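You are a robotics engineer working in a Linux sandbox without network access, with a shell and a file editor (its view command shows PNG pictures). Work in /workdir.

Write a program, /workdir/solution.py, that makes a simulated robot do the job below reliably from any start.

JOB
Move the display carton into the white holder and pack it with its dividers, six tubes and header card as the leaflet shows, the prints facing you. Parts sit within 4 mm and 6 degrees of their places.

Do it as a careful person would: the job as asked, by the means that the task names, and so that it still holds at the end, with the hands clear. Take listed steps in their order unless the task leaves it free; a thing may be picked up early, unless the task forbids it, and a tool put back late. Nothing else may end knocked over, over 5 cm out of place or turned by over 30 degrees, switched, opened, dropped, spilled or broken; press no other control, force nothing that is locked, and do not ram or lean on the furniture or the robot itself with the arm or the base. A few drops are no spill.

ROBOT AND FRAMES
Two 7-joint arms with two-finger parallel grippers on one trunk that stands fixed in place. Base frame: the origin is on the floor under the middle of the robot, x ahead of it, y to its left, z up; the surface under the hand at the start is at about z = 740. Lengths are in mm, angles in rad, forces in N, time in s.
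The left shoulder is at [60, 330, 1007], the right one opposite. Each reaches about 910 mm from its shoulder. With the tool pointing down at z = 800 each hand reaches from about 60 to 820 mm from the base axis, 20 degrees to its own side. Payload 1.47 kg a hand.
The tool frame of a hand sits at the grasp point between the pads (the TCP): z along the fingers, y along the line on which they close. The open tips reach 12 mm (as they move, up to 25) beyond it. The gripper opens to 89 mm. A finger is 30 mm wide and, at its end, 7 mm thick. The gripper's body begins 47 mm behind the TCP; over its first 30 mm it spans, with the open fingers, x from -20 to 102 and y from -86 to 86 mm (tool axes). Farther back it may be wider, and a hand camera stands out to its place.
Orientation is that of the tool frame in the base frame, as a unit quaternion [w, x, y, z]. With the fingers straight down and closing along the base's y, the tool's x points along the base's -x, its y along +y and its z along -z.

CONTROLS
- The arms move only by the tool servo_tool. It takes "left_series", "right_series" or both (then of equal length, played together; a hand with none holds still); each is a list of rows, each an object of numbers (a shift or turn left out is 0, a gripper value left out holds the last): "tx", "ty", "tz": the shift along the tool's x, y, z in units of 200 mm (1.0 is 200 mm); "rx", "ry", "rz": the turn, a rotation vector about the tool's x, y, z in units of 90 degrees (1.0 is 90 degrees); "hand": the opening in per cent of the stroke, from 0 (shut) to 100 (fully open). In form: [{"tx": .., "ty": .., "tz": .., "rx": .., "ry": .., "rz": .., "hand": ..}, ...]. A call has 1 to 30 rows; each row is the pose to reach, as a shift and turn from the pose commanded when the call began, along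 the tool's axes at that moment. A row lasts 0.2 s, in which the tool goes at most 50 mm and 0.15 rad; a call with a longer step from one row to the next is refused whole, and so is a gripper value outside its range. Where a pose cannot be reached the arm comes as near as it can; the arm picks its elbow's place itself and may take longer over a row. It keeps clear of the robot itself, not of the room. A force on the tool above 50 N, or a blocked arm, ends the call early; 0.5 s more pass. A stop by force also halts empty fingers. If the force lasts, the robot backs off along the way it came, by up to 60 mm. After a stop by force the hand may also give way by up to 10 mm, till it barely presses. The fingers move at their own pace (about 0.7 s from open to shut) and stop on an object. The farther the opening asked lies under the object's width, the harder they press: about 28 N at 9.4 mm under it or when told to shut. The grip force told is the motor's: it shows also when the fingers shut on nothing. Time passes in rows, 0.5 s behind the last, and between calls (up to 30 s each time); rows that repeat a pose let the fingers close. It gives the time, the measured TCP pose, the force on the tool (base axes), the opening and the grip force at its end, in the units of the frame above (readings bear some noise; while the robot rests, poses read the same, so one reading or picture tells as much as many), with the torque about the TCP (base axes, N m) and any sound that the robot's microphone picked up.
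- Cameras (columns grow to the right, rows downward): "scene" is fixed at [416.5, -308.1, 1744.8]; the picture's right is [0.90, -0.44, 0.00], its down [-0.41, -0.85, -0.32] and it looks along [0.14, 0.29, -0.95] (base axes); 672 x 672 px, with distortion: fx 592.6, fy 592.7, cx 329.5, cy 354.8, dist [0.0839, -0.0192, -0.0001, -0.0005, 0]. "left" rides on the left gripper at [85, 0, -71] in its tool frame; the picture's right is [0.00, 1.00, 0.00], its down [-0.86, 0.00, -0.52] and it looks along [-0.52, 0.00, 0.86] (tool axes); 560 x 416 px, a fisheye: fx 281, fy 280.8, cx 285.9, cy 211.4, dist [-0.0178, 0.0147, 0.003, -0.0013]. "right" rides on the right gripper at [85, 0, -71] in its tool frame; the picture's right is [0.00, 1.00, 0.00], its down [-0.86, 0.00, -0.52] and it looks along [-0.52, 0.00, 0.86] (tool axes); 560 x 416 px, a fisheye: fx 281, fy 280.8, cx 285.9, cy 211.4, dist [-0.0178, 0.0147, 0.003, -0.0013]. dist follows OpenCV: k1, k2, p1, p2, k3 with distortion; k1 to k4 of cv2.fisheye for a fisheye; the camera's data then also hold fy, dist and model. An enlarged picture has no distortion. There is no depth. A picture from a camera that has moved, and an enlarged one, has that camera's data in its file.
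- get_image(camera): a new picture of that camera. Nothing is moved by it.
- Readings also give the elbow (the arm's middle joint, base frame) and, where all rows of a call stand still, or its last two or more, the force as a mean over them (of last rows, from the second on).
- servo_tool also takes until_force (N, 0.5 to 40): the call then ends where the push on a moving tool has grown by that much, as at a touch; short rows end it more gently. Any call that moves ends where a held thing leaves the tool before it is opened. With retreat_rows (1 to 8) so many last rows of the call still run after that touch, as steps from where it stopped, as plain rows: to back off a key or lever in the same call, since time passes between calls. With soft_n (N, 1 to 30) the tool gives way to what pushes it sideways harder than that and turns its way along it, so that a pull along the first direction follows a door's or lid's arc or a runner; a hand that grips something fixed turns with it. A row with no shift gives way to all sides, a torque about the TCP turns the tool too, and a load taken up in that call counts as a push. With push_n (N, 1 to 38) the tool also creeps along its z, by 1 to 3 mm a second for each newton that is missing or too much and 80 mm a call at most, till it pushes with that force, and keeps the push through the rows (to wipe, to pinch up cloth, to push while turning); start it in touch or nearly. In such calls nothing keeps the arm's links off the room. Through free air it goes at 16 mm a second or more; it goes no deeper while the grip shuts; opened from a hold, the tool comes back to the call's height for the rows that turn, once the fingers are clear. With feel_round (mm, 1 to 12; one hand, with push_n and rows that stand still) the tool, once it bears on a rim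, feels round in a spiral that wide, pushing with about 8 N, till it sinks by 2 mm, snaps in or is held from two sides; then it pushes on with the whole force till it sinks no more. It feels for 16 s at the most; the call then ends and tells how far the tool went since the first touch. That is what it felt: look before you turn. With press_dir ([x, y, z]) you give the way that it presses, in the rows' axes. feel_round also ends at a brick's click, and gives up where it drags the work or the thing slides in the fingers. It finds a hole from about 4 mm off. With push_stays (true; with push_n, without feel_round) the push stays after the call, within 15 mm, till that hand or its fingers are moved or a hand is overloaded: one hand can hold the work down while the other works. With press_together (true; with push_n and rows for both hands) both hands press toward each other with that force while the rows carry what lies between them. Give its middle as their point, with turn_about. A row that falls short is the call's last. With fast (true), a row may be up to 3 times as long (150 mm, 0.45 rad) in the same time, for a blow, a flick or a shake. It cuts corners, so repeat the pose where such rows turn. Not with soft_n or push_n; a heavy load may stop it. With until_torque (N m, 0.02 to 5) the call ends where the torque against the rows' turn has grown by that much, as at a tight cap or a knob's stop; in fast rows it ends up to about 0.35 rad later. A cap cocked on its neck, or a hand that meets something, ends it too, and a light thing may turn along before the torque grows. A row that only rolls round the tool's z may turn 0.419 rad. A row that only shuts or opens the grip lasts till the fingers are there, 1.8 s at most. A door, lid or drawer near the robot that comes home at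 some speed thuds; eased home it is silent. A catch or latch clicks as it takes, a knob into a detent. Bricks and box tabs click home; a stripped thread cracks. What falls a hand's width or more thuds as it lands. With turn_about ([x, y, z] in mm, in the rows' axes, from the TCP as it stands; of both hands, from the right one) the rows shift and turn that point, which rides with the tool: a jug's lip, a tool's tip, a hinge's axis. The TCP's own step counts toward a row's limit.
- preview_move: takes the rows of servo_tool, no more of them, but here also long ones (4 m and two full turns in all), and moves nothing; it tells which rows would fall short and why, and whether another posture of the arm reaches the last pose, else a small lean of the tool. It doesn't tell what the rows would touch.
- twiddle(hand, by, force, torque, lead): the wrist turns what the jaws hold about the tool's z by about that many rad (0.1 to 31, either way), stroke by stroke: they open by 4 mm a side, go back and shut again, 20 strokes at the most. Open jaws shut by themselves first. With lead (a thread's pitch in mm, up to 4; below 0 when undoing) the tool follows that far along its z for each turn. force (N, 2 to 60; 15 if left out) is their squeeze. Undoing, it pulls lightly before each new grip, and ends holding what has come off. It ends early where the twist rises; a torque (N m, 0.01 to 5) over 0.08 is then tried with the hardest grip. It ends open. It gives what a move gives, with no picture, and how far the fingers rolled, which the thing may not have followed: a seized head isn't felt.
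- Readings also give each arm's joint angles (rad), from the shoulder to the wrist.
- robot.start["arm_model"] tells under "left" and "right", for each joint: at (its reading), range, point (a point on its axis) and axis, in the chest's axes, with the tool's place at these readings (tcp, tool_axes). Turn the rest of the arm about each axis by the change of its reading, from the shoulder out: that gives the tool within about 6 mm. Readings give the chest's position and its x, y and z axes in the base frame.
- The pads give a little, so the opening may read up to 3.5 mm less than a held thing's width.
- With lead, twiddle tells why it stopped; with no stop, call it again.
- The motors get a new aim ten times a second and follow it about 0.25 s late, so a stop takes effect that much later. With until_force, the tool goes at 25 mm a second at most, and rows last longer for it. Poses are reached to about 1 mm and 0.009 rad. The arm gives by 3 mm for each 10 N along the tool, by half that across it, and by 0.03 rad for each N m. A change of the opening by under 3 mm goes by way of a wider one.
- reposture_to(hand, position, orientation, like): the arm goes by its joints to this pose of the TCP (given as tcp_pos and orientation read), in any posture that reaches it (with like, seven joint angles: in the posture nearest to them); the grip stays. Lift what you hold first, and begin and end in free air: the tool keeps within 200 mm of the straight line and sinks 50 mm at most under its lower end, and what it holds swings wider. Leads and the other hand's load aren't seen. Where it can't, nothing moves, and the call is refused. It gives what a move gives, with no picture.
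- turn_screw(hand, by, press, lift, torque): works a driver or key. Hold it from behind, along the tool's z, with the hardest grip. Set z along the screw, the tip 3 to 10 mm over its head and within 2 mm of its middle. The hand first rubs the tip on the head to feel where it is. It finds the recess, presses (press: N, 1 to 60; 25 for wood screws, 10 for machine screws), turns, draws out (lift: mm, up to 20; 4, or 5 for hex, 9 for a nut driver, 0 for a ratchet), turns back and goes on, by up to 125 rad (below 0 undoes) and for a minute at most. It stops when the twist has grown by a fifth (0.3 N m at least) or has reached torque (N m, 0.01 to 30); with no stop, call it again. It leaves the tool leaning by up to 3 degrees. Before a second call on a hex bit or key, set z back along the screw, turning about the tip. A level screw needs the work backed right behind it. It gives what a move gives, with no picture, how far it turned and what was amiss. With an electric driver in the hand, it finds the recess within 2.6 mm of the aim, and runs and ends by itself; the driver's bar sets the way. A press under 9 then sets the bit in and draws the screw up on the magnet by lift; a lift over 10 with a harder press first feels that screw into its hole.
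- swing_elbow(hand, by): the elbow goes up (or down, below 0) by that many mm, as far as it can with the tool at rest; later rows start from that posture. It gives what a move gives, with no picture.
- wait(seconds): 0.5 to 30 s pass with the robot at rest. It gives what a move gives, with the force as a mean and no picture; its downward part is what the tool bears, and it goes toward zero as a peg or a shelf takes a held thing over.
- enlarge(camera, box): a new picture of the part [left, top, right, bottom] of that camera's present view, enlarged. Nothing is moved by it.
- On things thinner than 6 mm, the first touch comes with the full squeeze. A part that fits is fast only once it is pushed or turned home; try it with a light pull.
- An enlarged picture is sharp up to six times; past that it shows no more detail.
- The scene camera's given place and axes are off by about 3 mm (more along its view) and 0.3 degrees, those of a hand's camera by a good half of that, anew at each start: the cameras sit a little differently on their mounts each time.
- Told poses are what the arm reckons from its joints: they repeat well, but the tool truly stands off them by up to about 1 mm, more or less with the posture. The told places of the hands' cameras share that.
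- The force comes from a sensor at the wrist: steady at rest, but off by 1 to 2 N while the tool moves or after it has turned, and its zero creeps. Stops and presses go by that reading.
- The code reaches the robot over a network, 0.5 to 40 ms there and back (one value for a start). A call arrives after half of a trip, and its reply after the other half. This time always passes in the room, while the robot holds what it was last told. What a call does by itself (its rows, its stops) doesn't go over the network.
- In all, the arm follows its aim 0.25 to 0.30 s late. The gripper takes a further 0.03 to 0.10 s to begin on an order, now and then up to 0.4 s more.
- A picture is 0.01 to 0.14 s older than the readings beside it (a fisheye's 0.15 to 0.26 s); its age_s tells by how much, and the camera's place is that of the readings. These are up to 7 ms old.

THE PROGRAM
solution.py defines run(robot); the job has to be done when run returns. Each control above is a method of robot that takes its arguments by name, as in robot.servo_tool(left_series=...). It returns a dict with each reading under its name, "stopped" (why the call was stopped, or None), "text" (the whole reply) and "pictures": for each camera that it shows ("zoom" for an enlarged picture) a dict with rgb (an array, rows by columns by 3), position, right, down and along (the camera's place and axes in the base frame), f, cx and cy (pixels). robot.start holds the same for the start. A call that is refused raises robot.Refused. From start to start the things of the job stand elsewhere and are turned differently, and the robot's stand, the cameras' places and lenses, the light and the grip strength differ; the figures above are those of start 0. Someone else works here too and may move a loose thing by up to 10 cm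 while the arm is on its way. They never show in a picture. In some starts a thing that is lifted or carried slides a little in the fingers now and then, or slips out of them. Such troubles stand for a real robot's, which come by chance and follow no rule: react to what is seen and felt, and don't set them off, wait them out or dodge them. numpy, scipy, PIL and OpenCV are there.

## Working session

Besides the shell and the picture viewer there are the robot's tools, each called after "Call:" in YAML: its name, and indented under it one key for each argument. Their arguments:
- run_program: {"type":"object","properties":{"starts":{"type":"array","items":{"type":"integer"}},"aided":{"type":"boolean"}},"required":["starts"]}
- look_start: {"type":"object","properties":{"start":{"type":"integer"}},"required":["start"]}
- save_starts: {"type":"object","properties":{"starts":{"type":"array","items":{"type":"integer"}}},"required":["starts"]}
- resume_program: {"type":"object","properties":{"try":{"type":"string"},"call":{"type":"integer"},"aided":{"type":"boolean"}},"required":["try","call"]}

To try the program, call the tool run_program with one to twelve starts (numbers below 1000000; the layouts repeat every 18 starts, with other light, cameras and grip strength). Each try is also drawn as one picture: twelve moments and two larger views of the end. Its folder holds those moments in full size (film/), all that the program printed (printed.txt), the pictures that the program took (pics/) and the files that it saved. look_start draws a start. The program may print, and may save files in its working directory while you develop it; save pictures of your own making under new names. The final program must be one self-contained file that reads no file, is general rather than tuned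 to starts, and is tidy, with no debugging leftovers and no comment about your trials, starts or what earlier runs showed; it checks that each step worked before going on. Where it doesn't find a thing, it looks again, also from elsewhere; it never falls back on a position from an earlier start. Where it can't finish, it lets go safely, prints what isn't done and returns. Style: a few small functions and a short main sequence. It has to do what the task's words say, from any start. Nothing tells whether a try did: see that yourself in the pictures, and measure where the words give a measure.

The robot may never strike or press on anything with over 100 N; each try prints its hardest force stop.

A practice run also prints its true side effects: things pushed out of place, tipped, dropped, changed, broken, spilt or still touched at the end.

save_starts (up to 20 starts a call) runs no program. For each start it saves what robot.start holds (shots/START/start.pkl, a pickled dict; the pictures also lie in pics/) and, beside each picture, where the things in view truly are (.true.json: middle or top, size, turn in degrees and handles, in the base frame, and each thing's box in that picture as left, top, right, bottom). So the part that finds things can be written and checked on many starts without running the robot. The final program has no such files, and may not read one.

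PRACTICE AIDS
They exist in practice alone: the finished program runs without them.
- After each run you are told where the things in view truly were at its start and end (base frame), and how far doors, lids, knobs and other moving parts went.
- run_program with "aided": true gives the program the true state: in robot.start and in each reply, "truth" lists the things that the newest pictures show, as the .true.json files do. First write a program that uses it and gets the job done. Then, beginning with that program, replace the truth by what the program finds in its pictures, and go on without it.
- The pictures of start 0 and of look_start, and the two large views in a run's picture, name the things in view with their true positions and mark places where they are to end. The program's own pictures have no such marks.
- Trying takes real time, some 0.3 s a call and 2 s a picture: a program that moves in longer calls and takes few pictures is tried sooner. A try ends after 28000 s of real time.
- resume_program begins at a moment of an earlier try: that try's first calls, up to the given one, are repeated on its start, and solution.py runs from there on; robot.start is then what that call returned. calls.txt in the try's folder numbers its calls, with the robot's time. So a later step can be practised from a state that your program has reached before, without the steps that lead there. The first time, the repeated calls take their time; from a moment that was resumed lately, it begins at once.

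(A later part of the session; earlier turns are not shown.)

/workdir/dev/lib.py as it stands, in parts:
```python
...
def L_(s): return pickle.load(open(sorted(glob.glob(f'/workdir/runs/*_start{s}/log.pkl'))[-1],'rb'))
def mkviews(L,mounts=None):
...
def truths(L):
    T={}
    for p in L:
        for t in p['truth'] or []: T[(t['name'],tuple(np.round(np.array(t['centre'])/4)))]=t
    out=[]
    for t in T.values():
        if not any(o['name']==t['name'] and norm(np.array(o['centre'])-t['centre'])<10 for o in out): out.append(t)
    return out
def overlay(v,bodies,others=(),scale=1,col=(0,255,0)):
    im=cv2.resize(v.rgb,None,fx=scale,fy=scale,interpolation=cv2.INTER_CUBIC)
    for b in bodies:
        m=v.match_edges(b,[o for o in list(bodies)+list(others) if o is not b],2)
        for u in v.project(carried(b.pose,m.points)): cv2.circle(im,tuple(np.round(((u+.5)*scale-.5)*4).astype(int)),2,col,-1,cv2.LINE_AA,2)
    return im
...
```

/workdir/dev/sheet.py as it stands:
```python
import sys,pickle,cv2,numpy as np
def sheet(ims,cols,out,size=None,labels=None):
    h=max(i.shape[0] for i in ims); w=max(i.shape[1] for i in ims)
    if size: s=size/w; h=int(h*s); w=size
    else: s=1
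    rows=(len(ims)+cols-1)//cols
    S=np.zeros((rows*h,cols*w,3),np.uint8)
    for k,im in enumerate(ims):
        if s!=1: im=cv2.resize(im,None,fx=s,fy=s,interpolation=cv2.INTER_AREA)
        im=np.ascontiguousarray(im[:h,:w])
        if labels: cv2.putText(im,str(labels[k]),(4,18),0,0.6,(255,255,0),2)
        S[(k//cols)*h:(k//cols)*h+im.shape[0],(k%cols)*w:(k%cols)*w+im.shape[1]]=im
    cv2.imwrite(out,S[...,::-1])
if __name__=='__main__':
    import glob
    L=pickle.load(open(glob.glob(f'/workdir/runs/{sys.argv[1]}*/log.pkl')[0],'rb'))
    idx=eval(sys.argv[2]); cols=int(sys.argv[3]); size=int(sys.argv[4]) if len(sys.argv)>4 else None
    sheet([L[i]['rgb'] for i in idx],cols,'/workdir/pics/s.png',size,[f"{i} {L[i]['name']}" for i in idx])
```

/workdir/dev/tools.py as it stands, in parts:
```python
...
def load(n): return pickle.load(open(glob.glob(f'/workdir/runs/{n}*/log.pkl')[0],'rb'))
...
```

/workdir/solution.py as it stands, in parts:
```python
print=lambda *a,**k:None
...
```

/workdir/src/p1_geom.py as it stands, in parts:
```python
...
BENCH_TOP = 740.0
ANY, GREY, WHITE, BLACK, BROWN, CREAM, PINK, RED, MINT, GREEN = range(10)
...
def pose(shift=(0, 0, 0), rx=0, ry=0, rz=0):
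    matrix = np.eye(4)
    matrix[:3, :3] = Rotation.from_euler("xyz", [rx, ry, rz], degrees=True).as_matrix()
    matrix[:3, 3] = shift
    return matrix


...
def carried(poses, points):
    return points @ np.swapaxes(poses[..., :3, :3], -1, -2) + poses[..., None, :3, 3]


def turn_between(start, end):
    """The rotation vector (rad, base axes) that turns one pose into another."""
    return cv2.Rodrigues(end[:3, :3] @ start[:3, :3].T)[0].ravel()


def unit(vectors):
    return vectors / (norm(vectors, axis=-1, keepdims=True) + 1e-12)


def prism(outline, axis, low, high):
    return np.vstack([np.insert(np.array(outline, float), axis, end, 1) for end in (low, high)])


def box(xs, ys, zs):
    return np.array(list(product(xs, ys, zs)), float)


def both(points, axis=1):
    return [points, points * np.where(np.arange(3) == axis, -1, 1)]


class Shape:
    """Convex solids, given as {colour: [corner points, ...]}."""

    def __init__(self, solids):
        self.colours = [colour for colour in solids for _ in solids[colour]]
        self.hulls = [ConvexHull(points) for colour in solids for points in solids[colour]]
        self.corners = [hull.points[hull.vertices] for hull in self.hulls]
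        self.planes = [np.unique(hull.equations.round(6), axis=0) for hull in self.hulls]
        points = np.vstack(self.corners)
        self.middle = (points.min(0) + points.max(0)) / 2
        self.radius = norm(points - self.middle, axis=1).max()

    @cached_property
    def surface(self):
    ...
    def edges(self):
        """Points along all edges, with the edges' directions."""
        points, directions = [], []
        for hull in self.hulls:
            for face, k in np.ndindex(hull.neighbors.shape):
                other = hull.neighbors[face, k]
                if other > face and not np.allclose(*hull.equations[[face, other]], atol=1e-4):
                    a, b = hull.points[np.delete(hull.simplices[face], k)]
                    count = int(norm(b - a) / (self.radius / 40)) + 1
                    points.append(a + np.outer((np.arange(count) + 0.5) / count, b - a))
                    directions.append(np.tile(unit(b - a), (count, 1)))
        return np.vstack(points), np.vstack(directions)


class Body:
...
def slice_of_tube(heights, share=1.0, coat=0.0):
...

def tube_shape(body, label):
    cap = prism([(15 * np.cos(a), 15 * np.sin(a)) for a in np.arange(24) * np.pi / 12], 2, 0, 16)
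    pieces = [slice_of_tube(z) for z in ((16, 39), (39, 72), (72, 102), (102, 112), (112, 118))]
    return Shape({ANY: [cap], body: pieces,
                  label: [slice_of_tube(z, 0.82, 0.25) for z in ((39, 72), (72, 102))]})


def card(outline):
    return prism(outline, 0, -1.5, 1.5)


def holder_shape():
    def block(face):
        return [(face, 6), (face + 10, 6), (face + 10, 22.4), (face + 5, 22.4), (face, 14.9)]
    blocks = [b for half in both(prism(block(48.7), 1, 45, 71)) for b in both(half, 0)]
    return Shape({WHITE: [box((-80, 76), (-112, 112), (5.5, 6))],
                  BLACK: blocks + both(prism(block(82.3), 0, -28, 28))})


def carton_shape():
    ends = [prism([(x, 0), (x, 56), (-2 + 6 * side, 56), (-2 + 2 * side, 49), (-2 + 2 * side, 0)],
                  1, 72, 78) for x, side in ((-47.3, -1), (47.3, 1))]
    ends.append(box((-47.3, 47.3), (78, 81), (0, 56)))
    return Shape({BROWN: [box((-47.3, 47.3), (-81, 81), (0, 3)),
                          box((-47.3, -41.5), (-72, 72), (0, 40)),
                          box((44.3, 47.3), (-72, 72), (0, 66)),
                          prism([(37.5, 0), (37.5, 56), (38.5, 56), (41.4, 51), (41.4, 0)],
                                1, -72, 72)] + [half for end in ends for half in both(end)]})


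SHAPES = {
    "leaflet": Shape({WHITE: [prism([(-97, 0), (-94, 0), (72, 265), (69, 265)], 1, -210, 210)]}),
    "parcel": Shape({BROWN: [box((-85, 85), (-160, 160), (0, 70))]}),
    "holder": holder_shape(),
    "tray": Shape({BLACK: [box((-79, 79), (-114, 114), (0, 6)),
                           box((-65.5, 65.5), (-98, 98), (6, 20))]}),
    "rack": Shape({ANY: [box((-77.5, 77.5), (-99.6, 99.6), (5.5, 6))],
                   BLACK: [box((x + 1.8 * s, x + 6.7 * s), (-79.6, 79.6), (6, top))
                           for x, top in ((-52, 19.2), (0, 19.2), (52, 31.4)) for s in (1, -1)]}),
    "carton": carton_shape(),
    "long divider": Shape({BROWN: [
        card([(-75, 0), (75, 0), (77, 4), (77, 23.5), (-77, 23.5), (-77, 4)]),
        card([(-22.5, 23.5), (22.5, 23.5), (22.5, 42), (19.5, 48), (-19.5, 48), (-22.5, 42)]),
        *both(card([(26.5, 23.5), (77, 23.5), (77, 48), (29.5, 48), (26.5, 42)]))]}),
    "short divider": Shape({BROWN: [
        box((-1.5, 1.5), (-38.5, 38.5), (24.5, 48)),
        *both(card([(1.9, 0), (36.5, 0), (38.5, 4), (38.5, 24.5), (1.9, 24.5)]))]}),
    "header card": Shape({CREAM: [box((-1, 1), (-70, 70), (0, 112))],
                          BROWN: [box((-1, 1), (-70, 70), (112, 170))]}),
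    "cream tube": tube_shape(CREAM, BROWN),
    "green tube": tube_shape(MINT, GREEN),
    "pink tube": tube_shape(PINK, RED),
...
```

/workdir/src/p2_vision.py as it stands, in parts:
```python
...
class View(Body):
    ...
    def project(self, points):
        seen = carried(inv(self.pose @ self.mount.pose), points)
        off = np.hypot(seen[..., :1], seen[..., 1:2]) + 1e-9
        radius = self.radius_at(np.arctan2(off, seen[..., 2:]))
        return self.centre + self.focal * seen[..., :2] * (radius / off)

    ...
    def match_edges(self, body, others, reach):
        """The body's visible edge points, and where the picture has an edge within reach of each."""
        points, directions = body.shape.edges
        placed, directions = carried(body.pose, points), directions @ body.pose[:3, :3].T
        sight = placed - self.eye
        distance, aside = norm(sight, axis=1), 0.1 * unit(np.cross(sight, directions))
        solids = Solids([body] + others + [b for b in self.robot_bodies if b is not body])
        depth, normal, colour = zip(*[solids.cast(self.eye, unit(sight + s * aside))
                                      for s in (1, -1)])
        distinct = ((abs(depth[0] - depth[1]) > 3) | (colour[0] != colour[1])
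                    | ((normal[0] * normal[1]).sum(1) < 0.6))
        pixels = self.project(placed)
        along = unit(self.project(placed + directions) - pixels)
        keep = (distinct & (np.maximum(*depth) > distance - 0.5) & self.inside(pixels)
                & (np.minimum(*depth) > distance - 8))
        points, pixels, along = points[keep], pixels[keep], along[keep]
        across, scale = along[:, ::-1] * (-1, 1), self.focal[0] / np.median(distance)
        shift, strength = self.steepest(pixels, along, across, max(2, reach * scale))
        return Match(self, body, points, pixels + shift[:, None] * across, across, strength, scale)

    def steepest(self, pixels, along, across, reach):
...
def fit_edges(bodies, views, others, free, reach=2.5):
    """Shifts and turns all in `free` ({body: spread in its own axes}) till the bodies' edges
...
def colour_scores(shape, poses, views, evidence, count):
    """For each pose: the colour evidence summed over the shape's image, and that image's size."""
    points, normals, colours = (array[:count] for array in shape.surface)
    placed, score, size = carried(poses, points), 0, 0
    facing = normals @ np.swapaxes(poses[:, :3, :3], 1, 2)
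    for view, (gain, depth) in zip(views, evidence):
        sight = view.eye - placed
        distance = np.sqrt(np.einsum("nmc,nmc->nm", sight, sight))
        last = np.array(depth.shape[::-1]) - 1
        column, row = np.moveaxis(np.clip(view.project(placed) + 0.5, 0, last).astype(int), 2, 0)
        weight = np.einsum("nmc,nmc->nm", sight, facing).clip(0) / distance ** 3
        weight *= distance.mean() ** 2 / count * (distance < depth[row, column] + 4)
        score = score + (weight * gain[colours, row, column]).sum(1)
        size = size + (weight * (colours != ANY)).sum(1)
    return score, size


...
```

```bash
cd /workdir/src; python3 - <<'E'
import re
s=open('p1_geom.py').read()
s=s.replace('''        for hull in self.hulls:
            for face, k in np.ndindex(hull.neighbors.shape):''','''        for hull in (h for h, colour in zip(self.hulls, self.colours) if colour != ANY):
            for face, k in np.ndindex(hull.neighbors.shape):''')
s=s.replace('''def tube_shape(body, label):
    cap = prism([(15 * np.cos(a), 15 * np.sin(a)) for a in np.arange(24) * np.pi / 12], 2, 0, 16)
''','''def tube_shape(body, label, cap):
    circle = [(15 * np.cos(a), 15 * np.sin(a)) for a in np.arange(24) * np.pi / 12]
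''')
s=s.replace('''    return Shape({ANY: [cap], body: pieces,
                  label: [slice_of_tube(z, 0.82, 0.25) for z in ((39, 72), (72, 102))]})''','''    prints = [slice_of_tube(z, 0.82, 0.25) for z in ((39, 72), (72, 102))]
    return Shape((cap, [prism(circle, 2, 0, 16)]), (body, pieces), (label, prints))''')
s=s.replace('''given as {colour: [corner points, ...]}."""

    def __init__(self, solids):
        self.colours = [colour for colour in solids for _ in solids[colour]]
        self.hulls = [ConvexHull(points) for colour in solids for points in solids[colour]]''','''given in groups of (colour, [corner points, ...])."""

    def __init__(self, *groups):
        self.colours = [colour for colour, solids in groups for _ in solids]
        self.hulls = [ConvexHull(points) for _, solids in groups for points in solids]''')
i=s.index('def holder_shape'); 
s=s[:i]+'''def holder_shape():
    def block(face):
        return [(face, 6), (face + 10, 6), (face + 10, 22.4), (face + 5, 22.4), (face, 14.9)]
    blocks = [b for half in both(prism(block(48.7), 1, 45, 71)) for b in both(half, 0)]
    return Shape((WHITE, [box((-80, 76), (-112, 112), (5.9, 6))]),
                 (BLACK, blocks + both(prism(block(82.3), 0, -28, 28))))


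def rack_shape():
    bars = [box((x + 1.8 * side, x + 6.7 * side), (-79.6, 79.6), (6, top))
            for x, top in ((-52, 19.2), (0, 19.2), (52, 31.4)) for side in (1, -1)]
    return Shape((GREY, [box((-77.5, 77.5), (-99.6, 99.6), (5.9, 6))]), (BLACK, bars))


def carton_shape():
    ends = [prism([(x, 0), (x, 56), (-2 + 6 * side, 56), (-2 + 2 * side, 49), (-2 + 2 * side, 0)],
                  1, 72, 78) for x, side in ((-47.3, -1), (47.3, 1))]
    ends.append(box((-47.3, 47.3), (78, 81), (0, 56)))
    walls = [box((-47.3, 47.3), (-81, 81), (0, 3)), box((-47.3, -41.5), (-72, 72), (0, 40)),
             box((44.3, 47.3), (-72, 72), (0, 66)),
             prism([(37.5, 0), (37.5, 56), (38.5, 56), (41.4, 51), (41.4, 0)], 1, -72, 72)]
    return Shape((BROWN, walls + [half for end in ends for half in both(end)]))


SHAPES = {
    "leaflet": Shape((WHITE, [prism([(-97, 0), (-94, 0), (72, 265), (69, 265)], 1, -210, 210)])),
    "parcel": Shape((BROWN, [box((-85, 85), (-160, 160), (0, 70))])),
    "holder": holder_shape(),
    "tray": Shape((BLACK, [box((-79, 79), (-114, 114), (0, 6)),
                           box((-65.5, 65.5), (-98, 98), (6, 20))])),
    "rack": rack_shape(),
    "carton": carton_shape(),
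    "long divider": Shape((BROWN, [
        card([(-75, 0), (75, 0), (77, 4), (77, 23.5), (-77, 23.5), (-77, 4)]),
        card([(-22.5, 23.5), (22.5, 23.5), (22.5, 42), (19.5, 48), (-19.5, 48), (-22.5, 42)]),
        *both(card([(26.5, 23.5), (77, 23.5), (77, 48), (29.5, 48), (26.5, 42)]))])),
    "short divider": Shape((BROWN, [
        card([(-38.5, 24.5), (38.5, 24.5), (38.5, 48), (-38.5, 48)]),
        *both(card([(1.9, 0), (36.5, 0), (38.5, 4), (38.5, 24.5), (1.9, 24.5)]))])),
    "header card": Shape((CREAM, [box((-1, 1), (-70, 70), (0, 112))]),
                         (BROWN, [box((-1, 1), (-70, 70), (112, 170))])),
    "cream tube": tube_shape(CREAM, BROWN, BROWN),
    "green tube": tube_shape(MINT, GREEN, GREY),
    "pink tube": tube_shape(PINK, RED, WHITE),
}
BENCH = Body(Shape((GREY, [box((200, 1200), (-900, 900), (-30, 0))])),
             pose((0, 0, BENCH_TOP)), "bench")


def fingertip(gap):
    """How far the fingertips reach beyond the TCP."""
    return np.sqrt(55 ** 2 - (gap / 2 - 10) ** 2) - 31


FP=[15,16,2,7,2,0,12,13,12]
@lru_cache(None)
def gripper_shape(gap):
    y, z = gap / 2, fingertip(gap)
    finger = [box((-FP[0], FP[0]), (y, y + FP[2]), (z - 39.5, z - FP[4])),
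              box((-FP[1], FP[1]), (y + FP[2], y + FP[3]), (z - 39.5, z-FP[5])),
              box((-FP[6], FP[6]), (y + 6, y + FP[7]), (z - 45, z - FP[8]))]
    links = prism([(y + 3, z - 44), (y + 14, z - 36), (y + 24, z - 42), (52 + 0.45 * gap, z - 66),
                   (52 + 0.4 * gap, z - 84), (15, -50)], 0, -12, 12)
    palm = np.vstack([box((-26, 26), (-53, 53), [-47]), box((-39, 39), (-53, 53), [-190])])
    return Shape((BLACK, [half for part in finger for half in both(part)]),
                 (ANY, [*both(links), palm, box((-58, -26), (-18, 18), (-122, -85)),
                        box((26, 110), (-14, 14), (-112, -75))]))
'''
open('p1_geom.py','w').write(s)
s=open('p2_vision.py').read()
s=s.replace('''                    | ((normal[0] * normal[1]).sum(1) < 0.6))
''','''                    | ((normal[0] * normal[1]).sum(1) < 0.6))
        distinct &= (colour[0] != BLACK) | (colour[1] != BLACK)
        distinct &= (colour[0] != ANY) & (colour[1] != ANY)
''')
s=s.replace("size = size + (weight * (colours != ANY)).sum(1)","size = size + weight.sum(1)")
open('p2_vision.py','w').write(s)
E
cd ../dev; cat > t8.py <<'E'
exec(open('lib.py').read())
ims=[];B=[];D=[]
for s in range(36,54):
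    L=L_(s); V,M=mkviews(L)
    for v,k in ((V[1],0),(V[3],1)):
        g=v.robot_bodies[k]; gap=L[1]['gap'][k]; g.shape=gripper_shape(gap)
        q=fit_edges([g],[v],[],{v.mount:np.array([2,2,2,.01,.01,.01])},4)
        B.append([*v.mount.pose[:3,3],q]); D.append((v,g,gap))
        if s in(36,41): ims.append(overlay(v,[g],scale=2)[260:800,150:1000])
B=np.array(B); print(B.mean(0),B.std(0)); print(B.T)
sheet(ims,2,'/workdir/pics/s.png')
E
python3 t8.py
```

```text
[ 0.04 -0.04 -0.56  0.51] [1.05 1.26 1.84 0.1 ]
[[-1.61 -0.3   0.09  0.98  1.07  1.15 -1.47 -0.96  0.89  1.17  0.39  0.13 -0.07  2.79 -0.2  -1.1  -0.51 -1.42  0.74 -1.11  0.51 -1.25  0.15  0.59 -0.92  1.42 -0.57
  -0.44  0.16  0.77  1.79 -1.46  0.01 -0.96  1.63 -0.52]
 [ 0.33  1.05 -0.24 -2.11 -1.71  2.73 -1.04  0.78  0.92  0.81  0.57  0.51  1.91  0.    0.2   1.19 -2.76  0.36  2.05  0.52 -2.4   0.36  0.16  0.2   1.45 -1.12 -1.72
  -0.27 -0.44 -0.38 -1.64 -1.25 -0.52  0.24 -1.25  1.13]
 [-0.13  2.45  2.03  1.46 -1.55 -1.56 -1.19  0.6  -0.13 -1.38  0.34  0.77  2.61 -0.73  0.27 -3.44 -0.79 -3.18 -0.47 -1.86  0.39  0.09 -1.7  -3.3  -4.1   0.9  -3.09
   2.11 -0.79 -3.37 -1.01  1.21  1.82  0.24  0.16 -3.84]
 [ 0.59  0.42  0.6   0.56  0.57  0.58  0.36  0.45  0.41  0.61  0.29  0.62  0.56  0.25  0.61  0.43  0.57  0.33  0.59  0.6   0.56  0.58  0.59  0.58  0.37  0.49  0.4
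   0.58  0.41  0.59  0.44  0.56  0.61  0.49  0.63  0.59]]
```

View /workdir/pics/s.png

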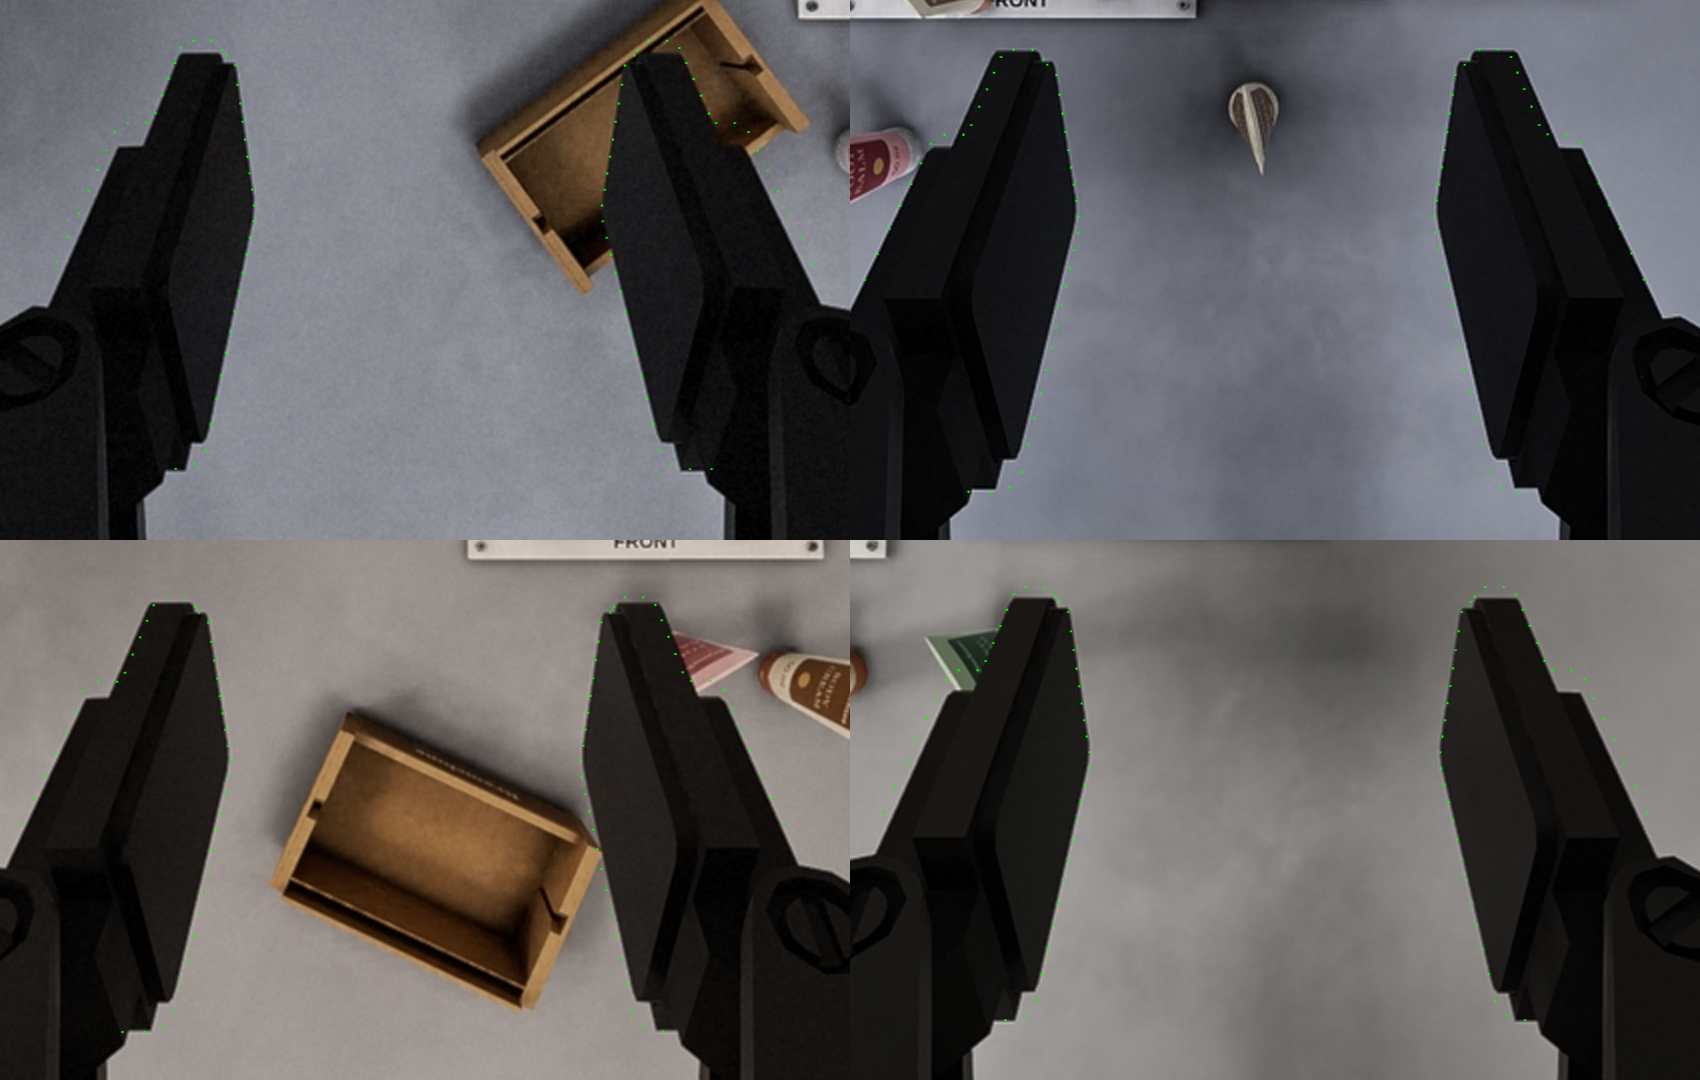

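```bash
cd /workdir/dev; cat > t9.py <<'E'
exec(open('lib.py').read())
from scipy.optimize import least_squares
D=[]
for s in range(36,54):
    L=L_(s); V,M=mkviews(L)
    for v,k in ((V[1],0),(V[3],1)): D.append((v,v.robot_bodies[k].pose,L[1]['gap'][k]))
def edges(P,gap):
    px,d,tz,sy,wy,wz,Ln=P; y=gap/2; z=fingertip(gap); sx=15; wx=12
    E=[((-px,y,z-Ln+3),(-px,y,z-d-3),14),((-px+3,y,z-d),(px-3,y,z-d),14),((sx,y+3.5,z+tz),(sx,y+sy-1,z+tz),5),((sx,y+sy,z-wz),(sx,y+sy,z-2),10),((wx,y+wy,z-32),(wx,y+wy,z-wz-2),10),((wx,y+10.5,z-wz),(wx,y+wy-.5,z-wz),4),((-px,y+.5,z-Ln),(-px,y+1.6,z-Ln),2)]
    X=np.vstack([np.linspace(a,b,n) for a,b,n in E]); T=np.vstack([np.tile(unit(np.subtract(b,a)),(n,1)) for a,b,n in E])
    return np.vstack([X,X*[1,-1,1]]),np.vstack([T,T*[1,-1,1]])
P=np.array([15,2,-.5,8,13,14.3,39.]); B=np.zeros((36,3))
for reach in (16,10,5,3,2):
    Mx=[]
    for (v,T,gap),b in zip(D,B):
        v.mount.pose=pose(b); X,t=edges(P,gap); px=v.project(carried(T,X)); al=unit(v.project(carried(T,X+t))-px); ac=al[:,::-1]*(-1,1)
        sh,st=v.steepest(px,al,ac,reach); Mx.append((px+sh[:,None]*ac,ac,st))
    def res(x,split=False):
        r=[]
        for (v,T,gap),b,(tg,ac,st) in zip(D,x[7:].reshape(-1,3),Mx):
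            v.mount.pose[:3,3]=b; r.append(st*((v.project(carried(T,edges(x[:7],gap)[0]))-tg)*ac).sum(1))
        return r if split else np.hstack(r+[x[7:].reshape(-1,3).mean(0)*100])
    x=np.r_[P,B.ravel()]; r=res(x); J=np.stack([(res(x+1e-3*e)-r)/1e-3 for e in np.eye(len(x))],1); d=np.zeros(len(x))
    for _ in range(10):
        w=1/(1+((r+J@d)/(reach/5))**2); w[-3:]=1; d=-np.linalg.solve(J.T@(J*w[:,None])+1e-3*np.eye(len(x)),J.T@(w*r))
    x+=d; P=x[:7]; B=x[7:].reshape(-1,3); print(P,B.std(0),np.median(np.abs(res(x))))
print(B.T); print(np.array([np.median(abs(r)) for r in res(x,True)]))
E
python3 t9.py
```

```text
[13.93  1.12 -0.59  7.57 11.92 15.43 37.35] [1.06 1.41 1.9 ] 0.21291606924722334
[14.02  1.04 -0.52  7.56 11.92 15.26 36.99] [1.07 1.44 2.07] 0.1590474983004993
[14.02  1.04 -0.53  7.56 11.92 15.25 36.99] [1.07 1.45 2.08] 0.15292739294329608
[14.02  1.05 -0.52  7.56 11.92 15.24 36.99] [1.07 1.45 2.08] 0.14847745884328586
[14.02  1.05 -0.51  7.56 11.92 15.23 36.98] [1.07 1.45 2.09] 0.13833541453185141
[[-1.63 -0.32  0.06  0.99  1.07  1.19 -1.57 -0.93  0.91  1.16  0.36  0.14 -0.07  2.78 -0.21 -0.81 -0.49 -1.41  0.64 -1.08  0.52 -1.25  0.04  0.58 -1.25  1.62 -0.99
  -0.41  0.15  0.75  1.78 -1.4   0.01 -0.84  1.6  -0.51]
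 [-0.23  2.16 -0.17 -2.86 -2.25  2.55 -0.53  0.86  1.94  0.33  1.13  0.15  1.57  0.78 -0.18  1.92 -3.42  0.92  1.79  0.17 -2.95 -0.02  0.05 -0.08  2.1  -0.52 -0.75
  -0.75  0.8  -0.77 -0.67 -1.59 -0.92  0.17 -1.56  0.85]
 [ 0.1   4.48  2.67  2.05 -1.49 -1.29  0.04  1.41  1.78 -1.35  1.74  0.95  3.03  0.36  0.36 -3.28 -0.76 -1.95 -0.16 -1.72  0.68  0.38 -1.37 -3.26 -4.06  2.27 -2.74
   2.51  0.92 -3.4   0.67  1.57  1.99  0.62  0.16 -3.92]]
[0.15 0.07 0.14 0.08 0.16 0.09 0.08 0.11 0.12 0.06 0.1  0.06 0.23 0.32 0.16 0.29 0.14 0.17 0.16 0.15 0.14 0.18 0.12 0.2  0.11 0.23 0.18 0.16 0.06 0.1  0.12 0.3  0.09
 0.31 0.23 0.17]
```

```bash
cd /workdir/src; python3 - <<'E'
s=open('p1_geom.py').read()
i=s.index('FP=[15'); j=s.index('    links = prism')
s=s[:i]+'''@lru_cache(None)
def gripper_shape(gap):
    y, z = gap / 2, fingertip(gap)
    finger = [box((-14, 14), (y, y + 2), (z - 36.5, z - 0.5)),
              box((-15, 15), (y + 2, y + 7.6), (z - 38, z)),
              box((-12, 12), (y + 6, y + 11.9), (z - 44, z - 14.7))]
'''+s[j:]
s=s.replace("** 2) - 31\n","** 2) - 31.5\n").replace("(self.radius / 40)","min(4, self.radius / 40)").replace("/ min(4, self.radius / 40))","/ min(2.5, self.radius / 40))")
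open('p1_geom.py','w').write(s)
E
grep -n "radius / 40" p1_geom.py; cd ../dev; cat >> lib.py <<'E'
def loadW(s): return [Body(SHAPES[n],p,n) for n,p in pickle.load(open(f'/workdir/dev/W{s}.pkl','rb'))]
def calib(L,V):
    for v,k in ((V[1],0),(V[3],1)):
        g=v.robot_bodies[k]; g.shape=gripper_shape(L[1]['gap'][k])
        fit_edges([g],[v],[],{v.mount:np.array([2,2,2,.01,.01,.01])},4)
def yaw_of(T): return np.degrees(np.arctan2(-T[0,1],T[1,1]))
E
cat > t10.py <<'E'
exec(open('lib.py').read())
PL=np.array([3,3,.01,.01,.01,2])
for s in eval(sys.argv[1]):
    L=L_(s); V,M=mkviews(L); calib(L,V); W=loadW(s); T=truths(L); t0=time.time()
    ld=[t for t in T if 'long' in t['name']][0]['centre']; H=W[3]; H.pose=pose((ld[0]-94+1,ld[1]-270-1,740)); R=W[7];R.pose=pose((ld[0]-1,ld[1]+1,740))
    Vs=[V[i] for i in (0,2,5,6,7,8)]
    m0={h:M[h].pose.copy() for h in M}
    q=fit_edges([H,R],Vs,[b for b in W if b not in(H,R)],{H:PL,R:PL,**{m:np.array([.3,.3,.3,.2,.2,.2]) for m in M.values()}},5)
    print(s,round(q,2),H.pose[:2,3]-[ld[0]-94,ld[1]-270],round(yaw_of(H.pose),2),R.pose[:2,3]-ld[:2],round(yaw_of(R.pose),2),[np.r_[M[h].pose[:3,3]-m0[h][:3,3],np.degrees(turn_between(np.eye(4),M[h].pose))] for h in M],round(time.time()-t0,1),flush=True)
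    out=''
    for b in W[4:]:
        if b is R: continue
        c=[t for t in T if b.name.split()[-1] in t['name'].split() and (b.name.split()[0] in t['name'] or 'tube' in b.name)]
        O=[o for o in W if o is not b]
        if 'header' in b.name: b.pose=R.pose@pose((52,0,6),ry=1.1)
        q=fit_edges([b],Vs,O,{b:np.array([4,4,4,4,4,6]) if 'tube' in b.name else PL},4)
        if c:
            t=min(c,key=lambda t:norm(t['centre']-b.middle)); m=360 if b.name=='carton' else 180; tilt=np.degrees(np.arccos(b.pose[2,2].clip(-1,1)))
            out+=f"{b.name[:3]}{q:.2f}[{norm(t['centre']-b.middle):.0f},{(yaw_of(b.pose)-90-t['yaw']+m/2)%m-m/2:.0f},{tilt-t['tilt']:.0f}] "
    print('   ',out)
    pickle.dump(([(b.name,b.pose) for b in W],{h:M[h].pose for h in M}),open(f'/workdir/dev/F{s}.pkl','wb'))
E
export OMP_NUM_THREADS=1 OPENBLAS_NUM_THREADS=1; python3 t10.py "range(36,45)" > a.txt & python3 t10.py "range(45,54)" > b.txt; wait; cat a.txt b.txt
```

```text
99:                    count = int(norm(b - a) / min(2.5, self.radius / 40)) + 1
36 0.8 [0.63 0.27] 0.24 [-0.86  1.17] 0.02 [array([-0.11,  0.09, -0.39, -0.16, -0.1 , -0.13]), array([ 0.13,  0.06, -0.32,  0.04,  0.32, -0.21])] 0.9
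    car0.77[1,-0,0] hea0.56[1,0,0] lon0.67[1,0,0] sho0.70[2,0,0] sho0.73[1,0,0] pin0.69[1,-1,1] gre0.61[2,3,2] cre0.56[2,8,1] pin0.81[1,1,-0] gre0.73[1,-0,1] cre0.64[3,7,2] 
37 0.83 [-0.18  0.3 ] -0.43 [ 0.7  -0.43] -0.44 [array([ 0.15, -0.16, -0.33,  0.09,  0.14,  0.27]), array([ 0.11,  0.24, -0.15, -0.23, -0.03,  0.23])] 0.9
    car0.74[1,-1,0] hea0.59[2,-0,0] lon0.58[1,0,0] sho0.68[2,1,0] sho0.65[2,-0,0] pin0.81[3,-2,1] gre0.77[1,2,1] cre0.80[3,1,1] pin0.72[3,-3,1] gre0.84[2,0,-1] cre0.56[13,1,1] 
38 0.75 [1.65 1.11] 0.37 [0.   1.32] 0.11 [array([ 0.02,  0.17,  0.23, -0.34,  0.09, -0.46]), array([-0.1 ,  0.08,  0.17,  0.  , -0.  , -0.15])] 0.9
    car0.68[1,0,0] hea0.55[1,0,0] lon0.53[0,1,0] sho0.63[1,0,0] sho0.62[1,0,0] pin0.53[1,0,0] gre0.57[1,4,3] cre0.81[3,3,0] pin0.65[2,3,3] gre0.64[2,1,0] cre0.49[5,6,7] 
39 0.78 [ 0.41 -0.58] 0.29 [-1.22 -0.34] 0.03 [array([-0.01,  0.2 ,  0.3 , -0.12,  0.12, -0.08]), array([-0.07, -0.01, -0.06, -0.19,  0.19, -0.12])] 1.0
    car0.75[2,0,0] hea0.54[1,0,0] lon0.65[1,0,0] sho0.71[2,0,0] sho0.72[1,0,0] pin0.77[0,1,0] gre0.65[2,0,0] cre0.76[2,-1,0] pin0.72[2,2,0] gre0.73[1,-1,0] cre0.46[125,30,90] 
40 0.84 [0.85 0.32] -0.25 [ 1.12 -0.02] -0.33 [array([ 0.1 , -0.02, -0.25,  0.15, -0.04,  0.12]), array([ 0.14,  0.3 , -0.34, -0.19,  0.03,  0.18])] 1.0
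    car0.75[2,0,0] hea0.58[1,-0,0] lon0.59[1,1,0] sho0.65[1,1,0] sho0.65[2,-0,0] pin0.82[1,1,0] gre0.70[1,-0,0] cre0.79[2,-0,1] pin0.73[2,-4,0] gre0.78[2,-1,0] cre0.79[2,-0,1] 
41 0.82 [ 1.08 -0.1 ] -0.11 [ 0.53 -0.8 ] -0.14 [array([ 0.06, -0.07, -0.3 , -0.04,  0.23,  0.09]), array([-0.15,  0.17,  0.57, -0.06, -0.02, -0.03])] 1.0
    car0.79[0,0,0] hea0.58[1,-0,0] lon0.57[2,1,0] sho0.66[1,1,0] sho0.66[1,0,0] pin0.78[1,-1,0] gre0.76[1,1,0] cre0.71[0,-1,0] pin0.66[1,2,0] gre0.70[0,-1,0] cre0.73[0,1,1] 
42 0.69 [ 0.03 -0.03] -0.27 [ 0.8  -1.21] -0.41 [array([ 0.22, -0.11, -0.  ,  0.12,  0.07,  0.15]), array([-0.04,  0.18,  0.11, -0.11,  0.11,  0.13])] 0.8
    car0.65[1,0,0] hea0.53[2,-0,0] lon0.51[1,0,0] sho0.65[2,1,0] sho0.57[2,1,0] pin0.73[1,0,0] gre0.60[1,-1,0] cre0.73[1,0,1] pin0.63[1,-0,1] gre0.66[1,1,0] cre0.69[3,-3,0] 
43 0.84 [0.39 0.69] 0.02 [-0.76  0.76] -0.1 [array([ 0.03,  0.2 ,  0.05, -0.18, -0.06,  0.02]), array([ 0.19,  0.08, -0.44,  0.05,  0.12, -0.44])] 0.9
    car0.71[1,-0,0] hea0.60[1,-0,0] lon0.66[1,0,0] sho0.70[1,1,0] sho0.71[1,-0,0] pin0.74[0,1,0] gre0.80[1,-0,-0] cre0.75[1,0,1] pin0.75[3,2,3] gre0.74[2,0,-1] cre0.81[1,0,-0] 
44 0.78 [1.57 1.19] 0.25 [-0.04  1.41] 0.02 [array([ 0.04,  0.17,  0.25, -0.16,  0.1 , -0.34]), array([-0.02,  0.07, -0.13,  0.19,  0.18, -0.3 ])] 1.0
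    car0.76[1,0,0] hea0.55[1,0,0] lon0.58[1,0,0] sho0.66[1,1,0] sho0.65[1,0,0] pin0.60[1,-0,0] gre0.69[1,-2,0] cre0.75[1,1,1] pin0.61[2,0,1] gre0.81[2,-0,0] cre0.70[2,2,0] 
45 0.78 [0.32 1.53] -0.17 [-0.13  1.25] -0.21 [array([-0.06,  0.03, -0.25, -0.06, -0.03,  0.33]), array([ 0.17,  0.27, -0.56, -0.19,  0.13,  0.03])] 0.9
    car0.76[2,-0,0] hea0.57[1,0,0] lon0.59[1,0,0] sho0.70[1,0,0] sho0.68[1,0,0] pin0.73[2,-1,0] gre0.77[1,1,0] cre0.78[1,-1,1] pin0.65[1,-1,0] gre0.65[1,0,0] cre0.59[9,1,1] 
46 0.74 [0.93 0.18] -0.12 [0.03 0.45] -0.0 [array([-0.02,  0.12,  0.08, -0.2 , -0.07, -0.07]), array([ 0.04,  0.27, -0.09, -0.03,  0.2 , -0.06])] 0.9
    car0.68[1,0,0] hea0.53[1,0,0] lon0.54[1,1,0] sho0.66[1,0,0] sho0.58[1,0,0] pin0.65[1,-1,1] gre0.71[1,0,0] cre0.74[2,1,-1] pin0.67[2,3,0] gre0.56[1,-1,0] cre0.79[2,3,1] 
47 0.85 [0.23 1.02] 0.15 [-1.4   0.53] 0.08 [array([ 0.2 , -0.06,  0.31,  0.01,  0.23,  0.01]), array([-0.12,  0.08,  0.44, -0.08,  0.06, -0.06])] 0.8
    car0.77[2,0,0] hea0.56[2,-0,0] lon0.66[1,1,0] sho0.64[1,1,0] sho0.66[1,0,0] pin0.89[3,0,-0] gre0.77[2,0,0] cre0.71[1,1,0] pin0.71[2,1,0] gre0.69[2,-0,0] cre0.64[1,-10,2] 
48 0.8 [0.64 1.26] -0.31 [1.42 0.16] -0.23 [array([ 0.24,  0.01,  0.35, -0.06,  0.11,  0.25]), array([-0.03,  0.28,  0.4 , -0.03,  0.01,  0.09])] 1.0
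    car0.73[1,-0,0] hea0.54[1,-0,0] lon0.60[2,-0,0] sho0.65[2,0,0] sho0.65[2,-0,0] pin0.78[3,-2,0] gre0.67[1,1,0] cre0.69[1,0,0] pin0.55[4,-7,2] gre0.70[1,-0,0] cre0.76[1,1,1] 
49 0.72 [0.57 0.85] -0.23 [1.07 0.85] -0.14 [array([0.1 , 0.06, 0.03, 0.04, 0.04, 0.37]), array([-0.03,  0.34,  0.28, -0.21,  0.09,  0.21])] 1.0
    car0.72[2,0,0] hea0.58[1,0,0] lon0.49[2,1,0] sho0.59[2,1,0] sho0.56[2,-0,0] pin0.64[1,-1,1] gre0.63[2,-3,1] cre0.64[1,0,0] pin0.71[1,3,1] gre0.55[1,-1,1] cre0.66[1,2,1] 
50 0.79 [1.93 0.43] -0.54 [4.74 0.16] -0.28 [array([ 0.09, -0.14, -0.1 ,  0.07, -0.05,  0.44]), array([ 0.03,  0.21,  0.26, -0.31,  0.1 ,  0.55])] 0.9
    car0.72[4,0,0] hea0.57[4,-0,0] lon0.57[5,0,0] sho0.51[21,2,0] sho0.68[4,1,0] pin0.70[1,-1,1] gre0.74[1,0,1] cre0.69[1,-0,0] pin0.76[1,-1,1] gre0.60[2,-8,1] cre0.57[2,5,4] 
51 0.78 [1.06 0.49] -0.19 [1.1  0.11] -0.37 [array([-0.01,  0.01, -0.09, -0.17,  0.05,  0.27]), array([ 0.18,  0.06, -0.61, -0.13, -0.  , -0.09])] 0.8
    car0.74[1,-0,0] hea0.55[2,-0,0] lon0.59[2,1,0] sho0.68[2,-0,0] sho0.72[1,0,0] pin0.67[2,-1,1] gre0.68[1,-0,0] cre0.79[2,-0,-1] pin0.82[2,-0,-0] gre0.64[3,-1,-2] cre0.77[1,-1,0] 
52 0.83 [1.3  0.43] 0.24 [-0.05  1.36] 0.16 [array([-0.08,  0.07, -0.23, -0.19,  0.12, -0.16]), array([ 0.03,  0.11, -0.38, -0.07,  0.15, -0.35])] 0.9
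    car0.46[5,-180,0] hea0.56[2,0,0] lon0.69[2,0,0] sho0.75[1,0,0] sho0.72[1,0,0] pin0.68[1,-0,0] gre0.67[1,-1,1] cre0.80[2,-1,1] pin0.81[3,-1,2] gre0.78[2,-2,0] cre0.82[1,-1,0] 
53 0.8 [2.32 1.08] -0.12 [2.76 1.19] -0.24 [array([ 0.07,  0.08,  0.33, -0.06, -0.13,  0.34]), array([-0.07,  0.25,  0.33, -0.12,  0.02,  0.15])] 1.0
    car0.50[4,178,0] hea0.59[3,-0,0] lon0.61[3,0,0] sho0.63[2,1,0] sho0.63[3,-0,0] pin0.66[2,-0,0] gre0.77[2,-1,0] cre0.70[2,-1,0] pin0.62[2,1,1] gre0.63[1,3,1] cre0.68[3,-6,2] 
```

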